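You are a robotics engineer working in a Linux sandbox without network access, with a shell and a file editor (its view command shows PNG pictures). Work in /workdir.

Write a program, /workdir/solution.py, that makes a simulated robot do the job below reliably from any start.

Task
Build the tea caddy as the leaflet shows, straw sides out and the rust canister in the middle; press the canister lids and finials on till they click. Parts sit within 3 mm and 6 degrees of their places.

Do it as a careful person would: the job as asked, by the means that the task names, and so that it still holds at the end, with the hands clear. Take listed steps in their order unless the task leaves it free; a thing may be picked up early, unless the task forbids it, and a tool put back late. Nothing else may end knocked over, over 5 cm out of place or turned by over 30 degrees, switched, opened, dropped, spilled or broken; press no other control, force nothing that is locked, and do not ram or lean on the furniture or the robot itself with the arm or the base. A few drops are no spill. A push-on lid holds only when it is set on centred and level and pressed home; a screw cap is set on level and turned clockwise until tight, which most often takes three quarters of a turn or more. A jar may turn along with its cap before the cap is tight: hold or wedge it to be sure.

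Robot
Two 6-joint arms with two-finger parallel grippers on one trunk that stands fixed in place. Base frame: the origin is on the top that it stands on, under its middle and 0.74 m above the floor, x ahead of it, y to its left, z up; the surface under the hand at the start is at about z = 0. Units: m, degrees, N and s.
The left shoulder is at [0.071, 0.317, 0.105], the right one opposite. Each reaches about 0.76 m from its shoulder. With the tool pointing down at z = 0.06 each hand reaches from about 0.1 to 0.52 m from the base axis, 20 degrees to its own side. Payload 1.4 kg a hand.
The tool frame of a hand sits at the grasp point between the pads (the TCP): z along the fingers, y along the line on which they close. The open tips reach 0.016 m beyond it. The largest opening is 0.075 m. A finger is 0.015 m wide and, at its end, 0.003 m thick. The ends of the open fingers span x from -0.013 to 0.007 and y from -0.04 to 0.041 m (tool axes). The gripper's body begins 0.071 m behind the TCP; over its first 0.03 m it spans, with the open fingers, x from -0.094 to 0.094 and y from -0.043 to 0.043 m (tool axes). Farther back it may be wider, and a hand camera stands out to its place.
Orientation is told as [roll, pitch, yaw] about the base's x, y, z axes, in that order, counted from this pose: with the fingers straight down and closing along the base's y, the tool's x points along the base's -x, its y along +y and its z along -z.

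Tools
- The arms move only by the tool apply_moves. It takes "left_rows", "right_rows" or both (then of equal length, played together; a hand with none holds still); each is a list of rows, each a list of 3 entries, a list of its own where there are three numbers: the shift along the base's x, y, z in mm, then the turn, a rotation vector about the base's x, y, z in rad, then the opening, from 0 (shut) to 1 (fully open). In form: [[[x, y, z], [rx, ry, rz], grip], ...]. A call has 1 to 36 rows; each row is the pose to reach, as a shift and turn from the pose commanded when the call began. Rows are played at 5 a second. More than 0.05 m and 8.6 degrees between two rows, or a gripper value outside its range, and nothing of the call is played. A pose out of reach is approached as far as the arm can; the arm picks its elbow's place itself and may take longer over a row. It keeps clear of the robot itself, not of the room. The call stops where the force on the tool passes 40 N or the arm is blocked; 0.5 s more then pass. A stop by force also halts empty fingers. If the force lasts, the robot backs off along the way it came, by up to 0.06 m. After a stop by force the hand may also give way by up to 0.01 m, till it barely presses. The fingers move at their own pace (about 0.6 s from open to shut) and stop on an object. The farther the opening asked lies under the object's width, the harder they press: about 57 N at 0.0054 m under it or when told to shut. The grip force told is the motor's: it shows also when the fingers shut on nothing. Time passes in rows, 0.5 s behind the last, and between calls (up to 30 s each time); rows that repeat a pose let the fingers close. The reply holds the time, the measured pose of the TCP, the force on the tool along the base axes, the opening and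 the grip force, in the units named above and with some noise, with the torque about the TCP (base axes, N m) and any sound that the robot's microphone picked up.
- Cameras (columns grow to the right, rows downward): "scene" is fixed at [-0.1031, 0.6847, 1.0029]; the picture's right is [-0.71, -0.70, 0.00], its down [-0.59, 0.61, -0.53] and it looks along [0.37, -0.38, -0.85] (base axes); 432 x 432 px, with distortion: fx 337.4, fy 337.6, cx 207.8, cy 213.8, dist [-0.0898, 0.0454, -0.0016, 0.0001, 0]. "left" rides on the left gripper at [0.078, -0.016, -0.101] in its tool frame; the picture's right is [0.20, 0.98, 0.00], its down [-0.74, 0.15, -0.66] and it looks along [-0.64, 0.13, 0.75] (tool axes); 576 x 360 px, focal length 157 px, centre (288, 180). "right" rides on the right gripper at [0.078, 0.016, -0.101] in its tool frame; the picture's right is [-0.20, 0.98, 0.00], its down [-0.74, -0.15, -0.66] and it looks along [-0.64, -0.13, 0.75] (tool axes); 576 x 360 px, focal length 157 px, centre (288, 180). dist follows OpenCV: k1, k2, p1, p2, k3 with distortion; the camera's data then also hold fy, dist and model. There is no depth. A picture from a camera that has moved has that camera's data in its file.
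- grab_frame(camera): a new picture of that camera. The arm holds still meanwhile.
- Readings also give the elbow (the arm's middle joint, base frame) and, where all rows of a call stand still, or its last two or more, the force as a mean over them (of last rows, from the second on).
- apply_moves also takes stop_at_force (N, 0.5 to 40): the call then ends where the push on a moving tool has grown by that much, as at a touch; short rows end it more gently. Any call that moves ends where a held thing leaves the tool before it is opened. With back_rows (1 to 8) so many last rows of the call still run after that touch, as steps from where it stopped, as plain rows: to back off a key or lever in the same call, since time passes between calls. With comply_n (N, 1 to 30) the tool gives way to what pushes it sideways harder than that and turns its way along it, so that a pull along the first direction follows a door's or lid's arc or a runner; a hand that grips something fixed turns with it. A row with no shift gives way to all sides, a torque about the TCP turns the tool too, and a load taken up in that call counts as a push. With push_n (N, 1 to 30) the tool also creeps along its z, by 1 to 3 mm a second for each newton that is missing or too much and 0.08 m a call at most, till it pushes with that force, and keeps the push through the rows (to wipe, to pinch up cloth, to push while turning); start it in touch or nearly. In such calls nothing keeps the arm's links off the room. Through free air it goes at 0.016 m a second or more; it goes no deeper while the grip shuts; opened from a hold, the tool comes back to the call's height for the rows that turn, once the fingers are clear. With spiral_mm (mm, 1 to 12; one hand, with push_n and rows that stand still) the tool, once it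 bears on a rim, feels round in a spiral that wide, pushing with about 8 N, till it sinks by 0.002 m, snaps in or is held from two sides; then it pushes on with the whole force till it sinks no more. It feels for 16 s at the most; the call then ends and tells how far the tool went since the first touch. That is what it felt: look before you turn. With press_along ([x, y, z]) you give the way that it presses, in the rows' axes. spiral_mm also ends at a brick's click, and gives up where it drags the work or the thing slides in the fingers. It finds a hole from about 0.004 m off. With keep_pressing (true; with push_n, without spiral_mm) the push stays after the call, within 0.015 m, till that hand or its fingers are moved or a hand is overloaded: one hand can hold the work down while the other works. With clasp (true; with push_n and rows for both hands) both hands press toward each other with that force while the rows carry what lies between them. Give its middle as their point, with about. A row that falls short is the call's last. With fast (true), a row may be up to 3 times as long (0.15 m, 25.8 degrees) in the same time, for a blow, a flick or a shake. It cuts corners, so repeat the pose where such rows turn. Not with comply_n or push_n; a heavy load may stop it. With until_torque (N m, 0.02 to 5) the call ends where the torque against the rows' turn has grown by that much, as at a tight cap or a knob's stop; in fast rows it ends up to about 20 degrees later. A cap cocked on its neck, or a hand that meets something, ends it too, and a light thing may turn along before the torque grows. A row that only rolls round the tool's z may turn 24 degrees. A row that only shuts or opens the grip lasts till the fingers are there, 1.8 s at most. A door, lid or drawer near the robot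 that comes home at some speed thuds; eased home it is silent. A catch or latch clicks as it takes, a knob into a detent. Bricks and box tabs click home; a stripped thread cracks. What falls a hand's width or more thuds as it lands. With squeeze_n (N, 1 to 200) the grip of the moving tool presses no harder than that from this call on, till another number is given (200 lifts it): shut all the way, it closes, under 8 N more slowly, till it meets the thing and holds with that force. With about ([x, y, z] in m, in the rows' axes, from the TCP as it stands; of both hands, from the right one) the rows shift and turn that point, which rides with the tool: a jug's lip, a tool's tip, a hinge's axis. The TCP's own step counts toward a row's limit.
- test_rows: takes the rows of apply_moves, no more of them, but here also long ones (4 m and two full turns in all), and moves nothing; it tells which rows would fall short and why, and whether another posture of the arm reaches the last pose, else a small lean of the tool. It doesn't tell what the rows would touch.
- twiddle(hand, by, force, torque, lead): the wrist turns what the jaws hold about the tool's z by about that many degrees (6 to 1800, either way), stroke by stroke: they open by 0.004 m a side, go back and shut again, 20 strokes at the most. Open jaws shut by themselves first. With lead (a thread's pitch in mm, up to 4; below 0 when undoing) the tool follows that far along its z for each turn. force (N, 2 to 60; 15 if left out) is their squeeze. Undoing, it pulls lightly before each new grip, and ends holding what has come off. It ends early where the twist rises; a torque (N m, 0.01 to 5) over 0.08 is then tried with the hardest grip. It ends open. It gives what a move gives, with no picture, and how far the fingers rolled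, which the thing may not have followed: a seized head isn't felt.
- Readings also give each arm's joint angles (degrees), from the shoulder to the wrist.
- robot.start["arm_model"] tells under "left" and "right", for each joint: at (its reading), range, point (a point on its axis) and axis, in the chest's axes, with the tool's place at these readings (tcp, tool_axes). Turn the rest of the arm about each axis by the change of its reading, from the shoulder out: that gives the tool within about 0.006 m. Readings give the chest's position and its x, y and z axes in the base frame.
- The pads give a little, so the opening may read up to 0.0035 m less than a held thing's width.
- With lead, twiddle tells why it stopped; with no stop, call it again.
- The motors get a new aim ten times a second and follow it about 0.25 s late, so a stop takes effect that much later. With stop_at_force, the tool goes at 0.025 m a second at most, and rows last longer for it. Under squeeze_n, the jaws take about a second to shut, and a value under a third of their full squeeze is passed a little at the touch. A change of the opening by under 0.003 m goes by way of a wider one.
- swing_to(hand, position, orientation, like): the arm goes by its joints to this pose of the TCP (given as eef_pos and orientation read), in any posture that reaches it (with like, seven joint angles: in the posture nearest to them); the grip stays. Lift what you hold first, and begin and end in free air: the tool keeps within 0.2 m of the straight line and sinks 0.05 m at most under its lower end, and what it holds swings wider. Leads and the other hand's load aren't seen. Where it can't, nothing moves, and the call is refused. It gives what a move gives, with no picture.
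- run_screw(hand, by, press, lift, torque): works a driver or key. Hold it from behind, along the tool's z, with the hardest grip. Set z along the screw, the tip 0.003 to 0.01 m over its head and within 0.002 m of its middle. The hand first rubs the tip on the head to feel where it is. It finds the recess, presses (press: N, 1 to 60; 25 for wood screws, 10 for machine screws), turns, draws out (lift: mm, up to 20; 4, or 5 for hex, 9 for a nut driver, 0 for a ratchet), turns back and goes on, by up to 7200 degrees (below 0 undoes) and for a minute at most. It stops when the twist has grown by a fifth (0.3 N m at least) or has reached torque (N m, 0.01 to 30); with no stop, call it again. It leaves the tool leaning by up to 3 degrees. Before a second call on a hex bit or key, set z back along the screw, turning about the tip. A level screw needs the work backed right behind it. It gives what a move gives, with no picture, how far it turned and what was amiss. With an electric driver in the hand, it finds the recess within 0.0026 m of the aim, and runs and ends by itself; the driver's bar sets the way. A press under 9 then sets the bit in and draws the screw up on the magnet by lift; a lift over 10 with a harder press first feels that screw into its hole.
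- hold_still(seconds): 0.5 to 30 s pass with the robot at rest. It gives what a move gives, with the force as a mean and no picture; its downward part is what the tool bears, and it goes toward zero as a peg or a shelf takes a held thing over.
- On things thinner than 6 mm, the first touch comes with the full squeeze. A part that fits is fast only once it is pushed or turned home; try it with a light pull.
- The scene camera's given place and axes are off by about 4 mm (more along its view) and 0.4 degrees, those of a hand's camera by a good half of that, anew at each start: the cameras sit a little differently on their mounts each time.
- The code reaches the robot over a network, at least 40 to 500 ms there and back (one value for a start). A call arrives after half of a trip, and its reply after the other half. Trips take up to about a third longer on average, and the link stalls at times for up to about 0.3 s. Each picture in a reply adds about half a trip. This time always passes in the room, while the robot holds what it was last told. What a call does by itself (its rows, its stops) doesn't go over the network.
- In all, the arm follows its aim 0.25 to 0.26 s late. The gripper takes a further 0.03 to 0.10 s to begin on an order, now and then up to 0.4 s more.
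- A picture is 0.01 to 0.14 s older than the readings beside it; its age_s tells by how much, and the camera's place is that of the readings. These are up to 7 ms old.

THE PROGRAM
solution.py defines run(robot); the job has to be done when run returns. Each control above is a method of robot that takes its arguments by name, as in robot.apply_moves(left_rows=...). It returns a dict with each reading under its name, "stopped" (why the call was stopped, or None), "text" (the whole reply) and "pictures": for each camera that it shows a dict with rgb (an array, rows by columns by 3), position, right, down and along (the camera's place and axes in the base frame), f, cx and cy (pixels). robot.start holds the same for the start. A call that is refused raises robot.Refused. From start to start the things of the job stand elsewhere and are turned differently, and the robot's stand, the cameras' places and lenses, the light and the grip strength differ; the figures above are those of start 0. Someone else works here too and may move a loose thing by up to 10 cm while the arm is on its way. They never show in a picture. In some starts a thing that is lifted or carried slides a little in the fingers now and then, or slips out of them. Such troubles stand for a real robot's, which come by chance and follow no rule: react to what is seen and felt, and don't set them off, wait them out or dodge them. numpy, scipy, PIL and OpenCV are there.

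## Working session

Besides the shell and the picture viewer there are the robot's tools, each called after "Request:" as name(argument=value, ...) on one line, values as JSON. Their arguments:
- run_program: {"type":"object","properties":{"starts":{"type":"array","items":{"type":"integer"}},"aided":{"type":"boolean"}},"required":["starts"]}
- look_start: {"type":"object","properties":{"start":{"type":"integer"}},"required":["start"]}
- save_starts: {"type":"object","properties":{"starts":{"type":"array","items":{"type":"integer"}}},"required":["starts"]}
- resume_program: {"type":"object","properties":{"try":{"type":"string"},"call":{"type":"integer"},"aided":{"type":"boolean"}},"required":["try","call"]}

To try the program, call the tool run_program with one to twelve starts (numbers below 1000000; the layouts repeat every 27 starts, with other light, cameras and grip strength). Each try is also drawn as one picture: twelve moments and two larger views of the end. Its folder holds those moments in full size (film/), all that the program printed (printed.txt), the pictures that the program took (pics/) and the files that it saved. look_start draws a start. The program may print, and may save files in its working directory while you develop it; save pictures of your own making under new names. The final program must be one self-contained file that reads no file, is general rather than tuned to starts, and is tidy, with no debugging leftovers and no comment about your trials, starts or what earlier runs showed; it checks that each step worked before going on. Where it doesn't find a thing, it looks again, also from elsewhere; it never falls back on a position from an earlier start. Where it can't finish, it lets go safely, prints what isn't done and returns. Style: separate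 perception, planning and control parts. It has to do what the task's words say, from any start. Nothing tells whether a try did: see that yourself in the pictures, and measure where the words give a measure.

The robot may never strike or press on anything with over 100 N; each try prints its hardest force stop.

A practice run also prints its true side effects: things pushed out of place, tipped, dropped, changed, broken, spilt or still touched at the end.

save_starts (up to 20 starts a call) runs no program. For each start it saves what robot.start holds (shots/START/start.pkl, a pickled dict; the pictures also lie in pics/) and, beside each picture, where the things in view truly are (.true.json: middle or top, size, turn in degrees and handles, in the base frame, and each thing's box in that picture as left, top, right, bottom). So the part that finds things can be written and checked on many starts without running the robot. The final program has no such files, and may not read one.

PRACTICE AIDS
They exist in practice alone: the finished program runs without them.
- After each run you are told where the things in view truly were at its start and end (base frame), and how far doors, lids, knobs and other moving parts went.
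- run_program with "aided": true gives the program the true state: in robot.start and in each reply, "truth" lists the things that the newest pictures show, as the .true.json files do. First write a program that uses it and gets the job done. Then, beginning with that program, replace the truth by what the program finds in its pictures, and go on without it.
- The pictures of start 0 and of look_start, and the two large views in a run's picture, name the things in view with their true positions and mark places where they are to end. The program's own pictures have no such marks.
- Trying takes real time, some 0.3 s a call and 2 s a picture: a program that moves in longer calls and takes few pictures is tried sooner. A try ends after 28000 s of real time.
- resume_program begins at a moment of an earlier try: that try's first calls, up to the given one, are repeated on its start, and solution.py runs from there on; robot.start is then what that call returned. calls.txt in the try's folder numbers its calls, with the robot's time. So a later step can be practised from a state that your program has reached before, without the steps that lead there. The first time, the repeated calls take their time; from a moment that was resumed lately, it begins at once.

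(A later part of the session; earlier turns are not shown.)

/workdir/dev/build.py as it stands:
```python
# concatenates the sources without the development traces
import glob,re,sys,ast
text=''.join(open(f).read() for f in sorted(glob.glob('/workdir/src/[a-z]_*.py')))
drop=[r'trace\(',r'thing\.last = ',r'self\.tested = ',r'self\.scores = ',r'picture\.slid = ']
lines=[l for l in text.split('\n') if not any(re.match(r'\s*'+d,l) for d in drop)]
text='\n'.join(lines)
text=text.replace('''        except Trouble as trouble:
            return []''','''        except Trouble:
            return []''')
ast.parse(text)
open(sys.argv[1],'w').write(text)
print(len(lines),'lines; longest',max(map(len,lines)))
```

```bash
cd /workdir; . ./env.sh; cp solution.py /tmp/slip_runner.py; python dev/build.py /workdir/solution.py; cmp solution.py built_v8.py && echo identical; wc solution.py; cat src/a_base.py
```

```text
2283 lines; longest 152
identical
  2282  14229 118245 solution.py
"""Builds the tea caddy with two soft arms, guided by the cameras on their hands.

The file has six parts: geometry, shapes of the things, kinematics, perception,
planning, control, and at the end the job itself. Lengths are metres and angles
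radians, except in the tables of shapes, which are in millimetres.
"""
import contextlib
import functools
import itertools
import re

import cv2
import numpy as np
from scipy.spatial.transform import Rotation

MM = 0.001
DEG = np.pi / 180


# =============================================================================
# Geometry
# =============================================================================

def skew(v):
    return np.array([[0, -v[2], v[1]], [v[2], 0, -v[0]], [-v[1], v[0], 0]])


def turn(vector):
    """The rotation matrix of a rotation vector."""
    angle = np.linalg.norm(vector)
    k = skew(np.divide(vector, max(angle, 1e-12)))
    return np.eye(3) + np.sin(angle) * k + (1 - np.cos(angle)) * k @ k


def turn_of(matrix):
    return Rotation.from_matrix(matrix).as_rotvec()


def frame(rotation=np.eye(3), place=(0, 0, 0)):
    pose = np.eye(4)
    pose[:3, :3], pose[:3, 3] = rotation, place
    return pose


def upright(x=0.0, y=0.0, z=0.0, yaw=0.0):
    return frame(turn([0, 0, yaw]), (x, y, z))


def inverse(pose):
    return frame(pose[:3, :3].T, -pose[:3, :3].T @ pose[:3, 3])


def apply(pose, points):
    return np.asarray(points) @ pose[:3, :3].T + pose[:3, 3]


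def nudged(pose, step):
    """The pose shifted by step[:3] and turned by step[3:] about its own origin."""
    return frame(turn(step[3:]) @ pose[:3, :3], pose[:3, 3] + step[:3])


def gap(start, goal):
    """The step that nudges one pose onto another."""
    return np.r_[goal[:3, 3] - start[:3, 3], turn_of(goal[:3, :3] @ start[:3, :3].T)]


def raised(poses, height):
    poses = poses.copy()
    poses[..., 2, 3] += height
    return poses


def pivot(point):
    """Maps a step about this point to the same motion told about the origin."""
    matrix = np.eye(6)
    matrix[:3, 3:] = skew(point)
    return matrix


def in_axes(pose):
    """Maps a step in the pose's own axes to the same motion told about the origin."""
    return pivot(pose[:3, 3]) @ np.kron(np.eye(2), pose[:3, :3])


def yaw_of(pose):
    return np.arctan2(pose[1, 0], pose[0, 0])


def wrap(angle, period=2 * np.pi):
    return (angle + period / 2) % period - period / 2


def unit(vectors):
    return vectors / np.maximum(np.linalg.norm(vectors, axis=-1, keepdims=True), 1e-12)


def size(vector):
    return float(np.linalg.norm(vector))


FINGERS_DOWN = np.diag([-1.0, 1.0, -1.0])


class Solid:
    """A convex solid, the meet of the half-spaces normals . x <= offsets."""
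    bore = 0.0

    def hit(self, eye, rays):
        """Which rays hit the solid, how far off, and the surface's normal there."""
        slope = rays @ self.normals.T
        crossing = (self.offsets - self.normals @ eye) / np.where(abs(slope) < 1e-9, 1e-9, slope)
        entries = np.where(slope <= -1e-9, crossing, -9.0)
        near, normal = entries.max(1), self.normals[entries.argmax(1)]
        far = np.where(slope > -1e-9, crossing, 9.0).min(1)
        if self.bore:
            start, flat = (eye - self.centre)[:2], rays[:, :2]
            a, b = (flat * flat).sum(1) + 1e-12, flat @ start
            root = np.sqrt(np.maximum(b * b - a * (start @ start - self.bore ** 2), 0))
            wall = (root - b) / a
            hollow = ((-root - b) / a < near) & (near < wall)
            near = np.where(hollow, wall, near)
            inward = np.c_[-(start + flat * wall[:, None]) / self.bore, np.zeros(len(rays))]
            normal = np.where(hollow[:, None], inward, normal)
        return (near < far) & (near > 0), near, normal


def corner_distance(beyond):
    """The distance from a solid, given the distances beyond its square-set faces; below 0 inside."""
    return np.linalg.norm(np.maximum(beyond, 0), axis=-1) + np.minimum(beyond.max(-1), 0)


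def along(a, b, step):
    """Evenly spread points on a straight edge, and its direction at each."""
    count = max(1, round(size(b - a) / step))
    return a + np.outer((np.arange(count) + 0.5) / count, b - a), np.tile(unit(b - a), (count, 1))


class Block(Solid):
    """A box, or a wedge between two level rectangles (x0, x1, y0, y1), in mm."""
    EDGES = [(i, (i + 1) % 4, 4, i) for i in range(4)] + [(i + 4, (i + 1) % 4 + 4, 5, i) for i in range(4)] \
        + [(i, i + 4, (i - 1) % 4, i) for i in range(4)]

    def __init__(self, stuff, z0, z1, low, high=None, traced=True):
        self.stuff, self.traced = stuff, traced
        c = np.array([(r[i], r[j], z) for r, z in ((low, z0), (high or low, z1))
                      for i, j in ((0, 2), (1, 2), (1, 3), (0, 3))]) * MM
        sides = [unit(np.cross(c[(i + 1) % 4] - c[i], c[i + 4] - c[i])) for i in range(4)]
        self.corners, self.normals = c, np.array(sides + [(0, 0, -1), (0, 0, 1)])
        self.offsets = (self.normals * c[[0, 1, 2, 3, 0, 4]]).sum(1)
        self.centre = c.mean(0)
        self.radius = np.linalg.norm(c - self.centre, axis=1).max()

    def distance(self, points):
        return corner_distance(points @ self.normals.T - self.offsets)

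    def edges(self, eye, step):
        facing = self.normals @ eye > self.offsets
        return [along(self.corners[a], self.corners[b], step)
                for a, b, f, g in self.EDGES if facing[f] or facing[g]]


class Round(Solid):
    """An upright cylinder, tube or cut cone, in mm."""

    def __init__(self, stuff, z0, z1, r0, r1=None, at=(0, 0), bore=0.0, traced=True):
        self.stuff, self.traced, self.bore = stuff, traced, bore * MM
        self.z, self.r = np.array([z0, z1]) * MM, np.array([r0, r1 or r0]) * MM
        self.foot = np.r_[at, 0] * MM
        self.taper = (self.r[0] - self.r[1]) / (self.z[1] - self.z[0])
        angles = np.arange(24) * np.pi / 12
        sides = unit(np.c_[np.cos(angles), np.sin(angles), np.full(24, self.taper)])
        reach = (self.r[0] + self.taper * self.z[0]) / np.hypot(1, self.taper)
        self.normals = np.vstack([sides, (0, 0, -1), (0, 0, 1)])
        self.offsets = np.r_[reach + sides @ self.foot, -self.z[0], self.z[1]]
        self.centre = self.foot + (0, 0, self.z.mean())
        self.radius = 1.02 * np.hypot(self.r.max(), (self.z[1] - self.z[0]) / 2)

    def distance(self, points):
        z = points[..., 2]
        wall = np.linalg.norm(points[..., :2] - self.foot[:2], axis=-1) - self.r[0] + self.taper * (z - self.z[0])
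        return corner_distance(np.stack([wall / np.hypot(1, self.taper), self.z[0] - z, z - self.z[1]], -1))

    def edges(self, eye, step):
        found = []
        for z, r in list(zip(self.z, self.r)) + [(z, self.bore) for z in self.z if self.bore]:
            count = max(6, int(2 * np.pi * r / step))
            a = (np.arange(count) + 0.5) * 2 * np.pi / count
            found.append((self.foot + np.c_[r * np.cos(a), r * np.sin(a), np.full(count, z)],
                          np.c_[-np.sin(a), np.cos(a), np.zeros(count)]))
        eye = eye - self.foot
        graze = (self.r[0] - self.taper * (eye[2] - self.z[0])) / max(size(eye[:2]), 1e-9)
        for side in (-1, 1) if abs(graze) < 1 else ():
            a = np.arctan2(eye[1], eye[0]) + side * np.arccos(graze)
            ends = self.foot + np.c_[self.r * np.cos(a), self.r * np.sin(a), self.z]
            found.append(along(ends[0], ends[1], step))
        return found


class Shifted:
    """A solid at another pose."""

    def __init__(self, solid, pose):
        self.solid, self.pose, self.back = solid, pose, inverse(pose)
        self.stuff, self.traced, self.centre, self.radius = solid.stuff, solid.traced, apply(pose, solid.centre), solid.radius

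    def hit(self, eye, rays):
        hits, near, normal = self.solid.hit(apply(self.back, eye), rays @ self.pose[:3, :3])
        return hits, near, normal @ self.back[:3, :3]

    def distance(self, points):
        return self.solid.distance(apply(self.back, points))

    def edges(self, eye, step):
        return [(apply(self.pose, points), tangents @ self.back[:3, :3])
                for points, tangents in self.solid.edges(apply(self.back, eye), step)]


class Shape:
    """Solids that move as one: those that are seen, and plainer ones to keep clear of."""

    def __init__(self, solids, hull=None):
        self.solids, self.hull = solids, hull or solids
        centres = np.array([s.centre for s in solids])
        self.centre = (centres.min(0) + centres.max(0)) / 2
        self.radius = max(size(s.centre - self.centre) + s.radius for s in solids + self.hull)

    def balls(self):
        """Small balls (x, y, z, radius) that fill the shape."""
        cell = max(2 * MM, self.radius / 35)
        axes = (np.arange(middle - self.radius, middle + self.radius, cell) for middle in self.centre)
        grid = np.stack(np.meshgrid(*axes), -1).reshape(-1, 3)
        inside = grid[np.min([solid.distance(grid) for solid in self.hull], 0) < 0]
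        cells = np.unique((inside - inside.min(0)) // (3.97 * max(cell, 2.5 * MM)), axis=0, return_inverse=True)[1].ravel()
        centres = np.transpose([np.bincount(cells, axis) for axis in inside.T]) / np.bincount(cells)[:, None]
        depths = -np.min([solid.distance(centres) for solid in self.hull], 0)
        return np.c_[centres, np.clip(depths + 1.5 * MM, 3 * MM, 7 * MM)]


def as_one(placed):
    """The shape that (pose, shape) pairs make together."""
    return Shape([Shifted(solid, pose) for pose, shape in placed for solid in shape.solids],
                 [Shifted(solid, pose) for pose, shape in placed for solid in shape.hull])


def cast(eye, rays, placed):
    """Traces rays through (pose, shape) pairs: depth, stuff, normal and index of what each hits."""
    count = len(rays)
    depth, stuff = np.full(count, 9.0), np.zeros(count, int)
    normal, owner = np.zeros((count, 3)), np.full(count, -1)
    for index, (pose, shape) in enumerate(placed):
        chosen = grazing(apply(pose, shape.centre) - eye, shape.radius, rays)
        start, local = (eye - pose[:3, 3]) @ pose[:3, :3], rays[chosen] @ pose[:3, :3]
        for solid in shape.solids if len(chosen) else ():
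            close = grazing(solid.centre - start, solid.radius, local)
            if len(close):
                hits, near, facing = solid.hit(start, local[close])
                hits &= near < depth[chosen[close]]
                close = chosen[close[hits]]
                depth[close], stuff[close], owner[close] = near[hits], solid.stuff, index
                normal[close] = facing[hits] @ pose[:3, :3].T
    return depth, stuff, normal, owner


def grazing(centre, radius, rays):
    """The indices of the rays from the origin that pass through a ball."""
    beyond = centre @ centre - radius ** 2
    return np.flatnonzero(rays @ centre > (np.sqrt(beyond) if beyond > 0 else -9))
```

```bash
cd /workdir; cat src/b_shapes.py src/b_thekinds.py src/c_kin.py
```

```text
# =============================================================================
# Shapes of the things, in mm, each standing on z = 0
# =============================================================================

TABLE, DARK, WOOD, HOLE, BRASS, TEAL, RUST, GOLD, PALE, BOARD, PAPER, BACK = range(12)
TINTS = np.array([(0, 0, 0), (0, 0, -.25), (.48, -.08, -.08), (.58, -.2, -.36), (.63, .24, -.13), (-.43, .34, -.1),
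                  (.65, -.19, -.15), (.57, .26, -.07), (.31, 0, .04), (.56, .1, -.12), (.08, .02, .14), (.43, .04, -.07)])
CORNERS = [(1, 1), (-1, 1), (-1, -1), (1, -1)]


def square(x, y=None, at=(0, 0)):
    """A rectangle by its half widths."""
    return at[0] - x, at[0] + x, at[1] - (y or x), at[1] + (y or x)


RODS = [(80 * i, 50 * j) for i, j in CORNERS]
RINGS = [(-47, 0), (0, 0), (47, 0)]

PLINTH = Shape([Block(WOOD, 0, 16, square(99.4, 69.6))]
               + [Block(BRASS, 16, 74, square(3.6, at=rod)) for rod in RODS]
               + [Round(BRASS, 74, 92.5, 2.9, at=rod) for rod in RODS]
               + [Round(BRASS, 16, 20.6, 23.4, at=ring, bore=21) for ring in RINGS],
               [Block(WOOD, 0, 16, square(100, 70)), Block(BRASS, 16, 20.6, square(70.5, 23.5))]
               + [Round(BRASS, 16, 96, 5, 4, at=rod) for rod in RODS])


def canister(stuff):
    return Shape([Round(BRASS, 0, 3, 20.15), Round(stuff, 3, 35.2, 20.15, bore=18),
                  Round(BRASS, 35.2, 42.3, 19.3, 18.3, bore=17.5), Round(BRASS, 3, 35.3, 19.3, bore=17.5, traced=False)], [Round(stuff, 0, 42.5, 20.4)])


def panel(half):
    """A panel with its straw side towards -y."""
    return Shape([Block(PALE, 0, 58.5, square(half - 0.6, 2.27)),
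                  Block(TEAL, 0, 58.5, square(half - 0.6, 0.03, (0, -2.27)), traced=False),
                  Block(BACK, 0, 58.5, square(half - 0.6, 0.03, (0, 2.27)), traced=False)],
                 [Block(PALE, 0, 59, square(half, 2.5))])


CAP = Shape([Round(BRASS, 0, 9.3, 20.85), Round(BRASS, 9.3, 12, 20.85, 8, traced=False)], [Round(BRASS, 0, 12, 21.3)])
POST = Shape([Block(WOOD, 0, 59, square(4.2, at=(7.45 * i, 7.45 * j))) for i, j in CORNERS]
             + [Block(WOOD, 0, 59, square(8.25, 3.25)), Block(WOOD, 0, 59, square(3.25, 8.25)),
                Block(HOLE, 59, 59.05, square(4.27))], [Block(WOOD, 0, 59.5, square(12))])
COLLAR_BARS = [(-93.75, 93.75, 38.25, 63.85), (-93.75, 93.75, -63.85, -38.25),
               (68.2, 93.75, -38.25, 38.25), (-93.75, -68.2, -38.25, 38.25)]
COLLAR = Shape([Block(WOOD, 0, 9.2, bar) for bar in COLLAR_BARS]
               + [Block(HOLE, 9.2, 9.25, square(3.9, at=rod)) for rod in RODS],
               [Block(WOOD, 0, 10, bar) for bar in COLLAR_BARS])
FINIAL = Shape([Round(BRASS, 0, 11.8, 7.05), Round(BRASS, 11.8, 16.5, 5, traced=False), Round(BRASS, 16.5, 21.8, 6.5, 1.9)],
               [Round(BRASS, 0, 23, 7.3)])
SUNBURST = Shape([Block(DARK, 0, 7, square(67, 37.5)), Block(DARK, 7, 11.4, square(70.2, 43.7)),
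                  Block(TEAL, 11.4, 11.45, square(70.2, 43.7), traced=False),
                  Round(BRASS, 11.4, 18.8, 6, 9.5, traced=False), Round(BRASS, 18.8, 28.8, 9.55)],
                 [Block(TEAL, 0, 11.5, square(70.5, 44)), Round(BRASS, 11.5, 31, 9.8)])
RACK = Shape([Block(BOARD, 0, 16.2, square(34.9, 76))])
LEAFLET = Shape([Block(PAPER, 0, 270, (0, 2, -210, 210), (125.5, 127.5, -210, 210))],
                [Block(PAPER, 0, 280, (-6, 190, -218, 218), (120, 140, -218, 218))])

OPEN = 0.075


# A finger's cross-sections in the tool's axes: z, back x, front x, thickness.
FINGER = [(-62, -85, 9, 24), (-50, -50, 9, 20.2), (-4.5, -20.4, 6.8, 4.6), (12, -7.8, 6.2, 3.5), (16, -2.6, 5.3, 2.2)]


def gripper(width, sections=FINGER):
    """A gripper opened to this width (mm), as its own camera sees it."""
    fingers = [Block(DARK, a[0], b[0], *((s[1], s[2], *sorted((way * width / 2, way * (width / 2 + s[3])))) for s in (a, b)),
                     traced=a[0] > -55) for a, b in zip(sections, sections[1:]) for way in (1, -1)]
    return Shape(fingers + [Block(DARK, -92, -62, (-90, 0, -45, 45), traced=False),
                            Block(DARK, -80, -62, (-90, 6, -width / 2 - 26, width / 2 + 26), traced=False),
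                            Round(DARK, -200, -90, 32, at=(-44, 0), traced=False)])


MAST = Shape([Round(DARK, 0, 75, 58), Round(DARK, 75, 800, 40, at=(-12, 0))])
FOOT = Shape([Round(DARK, 0, 150, 44), Block(DARK, 0, 12, (-50, 40, -102, 102))])
OTHER_HAND = Shape([Block(DARK, -140, 25, (-115, 120, -82, 82)), Round(DARK, -290, -140, 75, at=(-44, 0))])
LINK = Shape([Round(DARK, -55, 55, 65)])
WALL = Shape([Block(DARK, 0, 900, (0, 100, -1000, 1000))])
CLUTTER = Shape([Block(DARK, 0, 100, (-200, 900, -600, 1000))])


# =============================================================================
# Kinds of things: how they lie, and how they may be held
# =============================================================================

class Rest:
    """A way of lying on the table, with the heights (mm), turns (degrees) and stuffs by which to look for it."""

    def __init__(self, levels, yaws=(0,), pose=np.eye(4), stuffs=None):
        self.levels, self.yaws, self.pose, self.stuffs = np.array(levels) * MM, np.array(yaws) * DEG, pose, stuffs


def lying(height, length, period):
    """The rest of a long thing on its side, its axis at this height (mm)."""
    return Rest([height, 1.5 * height], range(0, period, 12), frame(turn([0, np.pi / 2, 0]), (-length / 2 * MM, 0, height * MM)))


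def off_the_table(tools):
    """Poses of the tool, raised so far that the fingers keep just clear of z = 0."""
    outline = np.array([(x * MM, 0, z * MM, 1) for z, *ends, _ in FINGER for x in ends])
    return raised(tools, np.maximum(0, 1.3 * MM - (tools[..., 2, :] @ outline.T).min(-1)))


def grips(width, point, depth, yaws=(0,), leans=range(-60, 61, 5), cost=0.0):
    """Ways to hold a thing where it is so wide, with this point between the pads, `depth` beyond the TCP (mm).

    Each is the tool's pose in the thing's axes, the width and a cost. The fingers stay above the thing's foot,
    except where they come square from the side, as to a thing that lies.
    """
    found = []
    for yaw, lean in itertools.product(yaws, leans):
        axes = turn([0, 0, yaw * DEG]) @ turn([0, lean * DEG, 0]) @ FINGERS_DOWN
        meant = frame(axes, (np.array(point) - axes[:, 2] * depth) * MM)
        pose = meant if lean in SQUARE_ON else off_the_table(meant)
        found += [(pose, width * MM, cost)] if pose[2, 3] < meant[2, 3] + 5 * MM else []
    return found


SQUARE_ON = [*range(-90, -60, 5), *range(65, 95, 5)]


def spins(count):
    """The turns that leave a thing with so many equal sides as it was."""
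    return [upright(yaw=2 * np.pi * i / count) for i in range(count)]


class Kind:
    """turns leave it as it was; clarity is how well its edges show at best; feet are the points that must find their places."""

    def __init__(self, name, shape, rests=(), turns=(np.eye(4),), holds=(), clarity=1.0, feet=((0, 0),)):
        self.name, self.shape, self.rests, self.clarity = name, shape, rests, clarity
        self.turns, self.round, self.feet = np.array(turns), len(turns) > 8, np.c_[np.array(feet), np.zeros(len(feet))] * MM
        self.grips, self.widths, self.costs = (np.array([hold[i] for hold in holds]) for i in range(3))


def canister_kind(name, stuff):
    return Kind(name + " canister", canister(stuff), [Rest([10, 25]), lying(20.2, 42, 360)], spins(24),
                grips(40.6, (0, 0, 27), 5) + grips(40.6, (0, 0, 24), 4, cost=0.4)
                + grips(40.6, (0, 0, 30), 11, leans=range(-60, -30, 5), cost=1.5)
                + grips(40.6, (0, 0, 21), 8, leans=SQUARE_ON, cost=1))


def panel_kind(name, half):
    """A panel that has fallen flat is taken by its long edges, stood on its end in the rack, and set upright from there."""
    flat = [frame(turn([way * np.pi / 2, 0, 0]), (0, way * 29.5 * MM, 2.5 * MM)) for way in (1, -1)]
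    rests = [Rest([58], range(0, 360, 5), stuffs={PAPER}),
             Rest([5], range(0, 180, 6), flat[0], {BACK, PALE}), Rest([5], range(0, 180, 6), flat[1], {TEAL})]
    edgewise = [(inverse(pose) @ tool, width, cost) for pose in flat
                for tool, width, cost in grips(59, (half - 20, 0, 4), 12, (0, 180), range(-60, 61, 5))]
    aside = [hold for x in (half - 30, 30 - half) for hold in grips(5, (x, 0, 48), 7, (0, 180), range(-40, 41, 5), cost=3)]
    return Kind(name + " panel", panel(half), rests, [np.eye(4), frame(turn([0, np.pi, 0]), (0, 0, 59 * MM))],
                grips(5, (0, 0, 50), 7, (0, 180)) + grips(5, (0, 0, 38), 2, (0, 180), cost=0.5) + aside + edgewise,
                feet=[(-half, 0), (half, 0)])


END_OVER_END = frame(turn([np.pi, 0, 0]), (0, 0, 59.5 * MM))

PLINTHS = Kind("plinth", PLINTH, [Rest([15], range(0, 180, 10))], spins(2))
LEAFLETS = Kind("leaflet", LEAFLET, [Rest([4], range(-88, 89, 4))], clarity=0.8)
RACKS = Kind("rack", RACK, [Rest([15], range(0, 180, 8))], spins(2))
CANISTERS = [canister_kind("teal", TEAL), canister_kind("rust", RUST), canister_kind("golden", GOLD)]
CAPS = Kind("canister lid", CAP, [Rest([7])], spins(24), grips(42, (0, 0, 5), 12))
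POSTS = Kind("post", POST, [Rest([10, 30, 50], range(0, 90, 15)), lying(12, 59.5, 180)],
             spins(4) + [END_OVER_END @ spin for spin in spins(4)],
             grips(24, (0, 0, 42), 3) + grips(24, (0, 0, 27), 0, cost=0.5) + grips(24, (0, 0, 52), 11, cost=1.5)
             + grips(24, (0, 0, 30), 10, leans=SQUARE_ON, cost=1) + grips(24, (0, 0, 47), 12, leans=SQUARE_ON, cost=2)
             + grips(24, (0, 0, 30), 19, leans=SQUARE_ON, cost=6) + grips(33, (0, 0, 47), 6, [45], range(-60, 0, 5), cost=4))
PANELS = {41: panel_kind("short", 41), 71: panel_kind("long", 71)}
SLOTS = [(PANELS[half], upright(0, y * MM, 5 * MM)) for half, y in ((41, -60), (41, -20), (71, 20), (71, 60))]
FULL_RACKS = Kind("rack of panels", as_one([(np.eye(4), RACK)] + [(pose, kind.shape) for kind, pose in SLOTS]),
                  [Rest([63], range(0, 360, 5), stuffs={PAPER})], clarity=0.6)
COLLARS = Kind("collar", COLLAR, [Rest([9], range(0, 180, 6))], spins(2), grips(26, (0, 51, 5), 12, (0, 180)), feet=RODS)
FINIALS = Kind("finial", FINIAL, [Rest([8, 16]), lying(7.1, 22, 360)], spins(24),
               grips(14.4, (0, 0, 7), 10) + grips(14.4, (0, 0, 6), 12, leans=SQUARE_ON, cost=1))
SUNBURSTS = Kind("sunburst lid", SUNBURST, [Rest([11], range(0, 180, 8), stuffs={TEAL, BRASS})], spins(2),
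                 grips(19.4, (0, 0, 24), 7, range(0, 180, 15), range(-60, 61, 10)), clarity=0.7)


# =============================================================================
# Kinematics
# =============================================================================

JOINTS = [0, 1, 3, 4, 5, 6]


class Chain:
    """One arm's joints, from the robot's own model. All methods take stacks of poses or joint angles."""

    def __init__(self, start, side):
        model, chest = start["arm_model"][side], np.array(start["chest position"])
        self.rest = np.radians(model["at"])[JOINTS]
        self.low, self.high = np.radians(model["range"])[JOINTS].T
        self.points = np.array(model["point"])[JOINTS] + chest
        self.axes = unit(np.array(model["axis"])[JOINTS])
        self.tool = frame(Rotation.from_matrix(np.transpose(model["tool_axes"])).as_matrix(), model["tcp"] + chest)
        p, a = self.points, self.axes
        self.foot = p[0, :2]
        self.wrist = apply(inverse(self.tool), p[5] + a[5] * ((p[4] - p[5]) @ a[5]))
        self.links = [size(p[2] - p[1]), size(p[3] - p[2]), size(apply(self.tool, self.wrist) - p[3])]
        self.shoulder = size(p[1, :2] - self.foot), p[1, 2]
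        self.zero = self._bends(self.tool[None])[0][0]
        probes = self.forward(self.rest + 0.02 * np.eye(6))[0]
        self.sense = np.sign(np.diag(wrap(self._bends(probes)[0] - self.zero)))

    def forward(self, angles):
        """The tool's poses, and the points and axes of the joints."""
        angles = np.atleast_2d(angles)
        pose = np.tile(np.eye(4), (len(angles), 1, 1))
        points, axes = [], []
        for point, axis, angle in zip(self.points, self.axes, (angles - self.rest).T):
            points.append(pose[:, :3, :3] @ point + pose[:, :3, 3])
            axes.append(pose[:, :3, :3] @ axis)
            k = np.zeros((4, 4))
            k[:3, :3], k[:3, 3] = skew(axis), np.cross(point, axis)
            pose = pose @ (np.eye(4) + np.sin(angle)[:, None, None] * k + (1 - np.cos(angle))[:, None, None] * (k @ k))
        return pose @ self.tool, np.stack(points, 1), np.stack(axes, 1)

    def _bends(self, poses):
        """The joints' geometric angles, and how far the arm is from fully stretched."""
        x, z = poses[:, :3, 0], poses[:, :3, 2]
        wrist = poses[:, :3, :3] @ self.wrist + poses[:, :3, 3]
        offset = wrist[:, :2] - self.foot
        swing = np.arctan2(offset[:, 1], offset[:, 0])
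        out = np.c_[np.cos(swing), np.sin(swing), np.zeros(len(poses))]
        across = np.cross((0, 0, 1), out)
        pitch = np.arctan2((z * out).sum(1), -z[:, 2])
        sway = np.arcsin(np.clip((z * across).sum(1), -1, 1))
        hinge = unit(np.cross(across, z))
        roll = np.arctan2((np.cross(hinge, x) * z).sum(1), (hinge * x).sum(1))
        upper, fore, last = self.links
        r = np.linalg.norm(offset, axis=1) - last * np.sin(pitch) - self.shoulder[0]
        h = wrist[:, 2] + last * np.cos(pitch) - self.shoulder[1]
        cosine = (r * r + h * h - upper ** 2 - fore ** 2) / (2 * upper * fore)
        elbow = np.arccos(np.clip(cosine, -1, 1))
        lift = np.arctan2(h, r) + np.arctan2(fore * np.sin(elbow), upper + fore * np.cos(elbow))
        stretch = np.where(cosine < 1, np.maximum(elbow - 0.3, (elbow - 0.3) / 5), -cosine)
        return np.c_[swing, lift, elbow, pitch - lift + elbow, sway, roll], stretch

    def solve(self, poses):
        """The joint angles for these poses, and their least distance from a joint's end."""
        bends, stretch = self._bends(np.reshape(poses, (-1, 4, 4)))
        middle = (self.low + self.high) / 2
        angles = middle + wrap(self.rest + self.sense * (bends - self.zero) - middle)
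        return angles, np.minimum(self.slack(angles), stretch)

    def slack(self, angles):
        return np.minimum(angles - self.low, self.high - angles).min(-1)
```

Request:
run_program(starts=[100,101])

```text
start 100: the program ran to its end; ended at 1347 s after 856 calls; force stops 0; side effects: none; picture: runs/036_start100/film.png
truly, at the start (base frame, m): caddy plinth middle [0.387, 0.195, 0.048], turned 179.0 degrees; teal tea canister middle [0.278, 0.549, 0.021], turned -62.0 degrees; rust tea canister middle [0.275, 0.674, 0.021], turned -29.0 degrees; golden tea canister middle [0.42, 0.614, 0.021], turned -112.0 degrees; grooved post middle [0.53, 0.301, 0.03], turned -98.0 degrees; grooved post middle [0.511, 0.387, 0.03], turned 24.0 degrees; grooved post middle [0.18, 0.275, 0.03], turned 83.0 degrees; grooved post middle [0.147, 0.466, 0.03], turned -105.0 degrees; short straw panel middle [0.289, 0.434, 0.035], turned -106.0 degrees; short straw panel middle [0.327, 0.423, 0.035], turned -106.0 degrees; long straw panel middle [0.366, 0.412, 0.035], turned -106.0 degrees; long straw panel middle [0.404, 0.401, 0.035], turned -106.0 degrees; caddy collar middle [0.261, -0.044, 0.005], turned -52.0 degrees; sunburst lid middle [0.48, -0.075, 0.016], turned 133.0 degrees; canister lid middle [0.332, -0.296, 0.006], turned 61.0 degrees; canister lid middle [0.421, -0.221, 0.006], turned -170.0 degrees
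truly, at the end (base frame, m): caddy plinth middle [0.387, 0.195, 0.048], turned 179.0 degrees; grooved post middle [0.467, 0.144, 0.048], turned -3.0 degrees; grooved post middle [0.308, 0.246, 0.048], turned -180.0 degrees; long straw panel middle [0.387, 0.146, 0.048], turned 0.0 degrees; caddy collar middle [0.386, 0.196, 0.083], turned 0.0 degrees; sunburst lid middle [0.386, 0.196, 0.097], turned 180.0 degrees; brass finial middle [0.467, 0.144, 0.1], turned 69.0 degrees; brass finial middle [0.468, 0.244, 0.1], turned -46.0 degrees; brass finial middle [0.307, 0.146, 0.1], turned -48.0 degrees; brass finial middle [0.308, 0.246, 0.1], turned 15.0 degrees
The tea caddy is built.

start 101: the program ran to its end; ended at 975 s after 773 calls; force stops 0; side effects: none; picture: runs/036_start101/film.png
truly, at the start (base frame, m): caddy plinth middle [0.243, 0.218, 0.048], turned 52.0 degrees; teal tea canister middle [0.561, 0.678, 0.021], turned -172.0 degrees; rust tea canister middle [0.195, 0.539, 0.021], turned -68.0 degrees; golden tea canister middle [0.356, 0.665, 0.021], turned -177.0 degrees; grooved post middle [0.136, 0.568, 0.03], turned -4.0 degrees; grooved post middle [0.304, 0.568, 0.03], turned 29.0 degrees; grooved post middle [0.614, 0.45, 0.03], turned -32.0 degrees; grooved post middle [0.395, 0.323, 0.03], turned -71.0 degrees; short straw panel middle [0.269, 0.462, 0.035], turned -93.0 degrees; short straw panel middle [0.309, 0.459, 0.035], turned -93.0 degrees; long straw panel middle [0.349, 0.457, 0.035], turned -93.0 degrees; long straw panel middle [0.388, 0.454, 0.035], turned -93.0 degrees; caddy collar middle [0.301, -0.03, 0.005], turned -90.0 degrees; sunburst lid middle [0.455, -0.009, 0.016], turned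 71.0 degrees; canister lid middle [0.37, -0.2, 0.006], turned -91.0 degrees; canister lid middle [0.154, -0.017, 0.006], turned -10.0 degrees
truly, at the end (base frame, m): caddy plinth middle [0.243, 0.218, 0.048], turned 52.0 degrees; grooved post middle [0.154, 0.186, 0.048], turned -37.0 degrees; grooved post middle [0.332, 0.25, 0.048], turned -127.0 degrees; long straw panel middle [0.283, 0.187, 0.048], turned 52.0 degrees; caddy collar middle [0.242, 0.218, 0.083], turned 52.0 degrees; sunburst lid middle [0.242, 0.217, 0.097], turned -128.0 degrees; brass finial middle [0.154, 0.186, 0.1], turned -1.0 degrees; brass finial middle [0.332, 0.25, 0.1], turned 49.0 degrees; brass finial middle [0.253, 0.312, 0.1], turned 143.0 degrees; brass finial middle [0.233, 0.124, 0.1], turned 111.0 degrees
The tea caddy is built.
```

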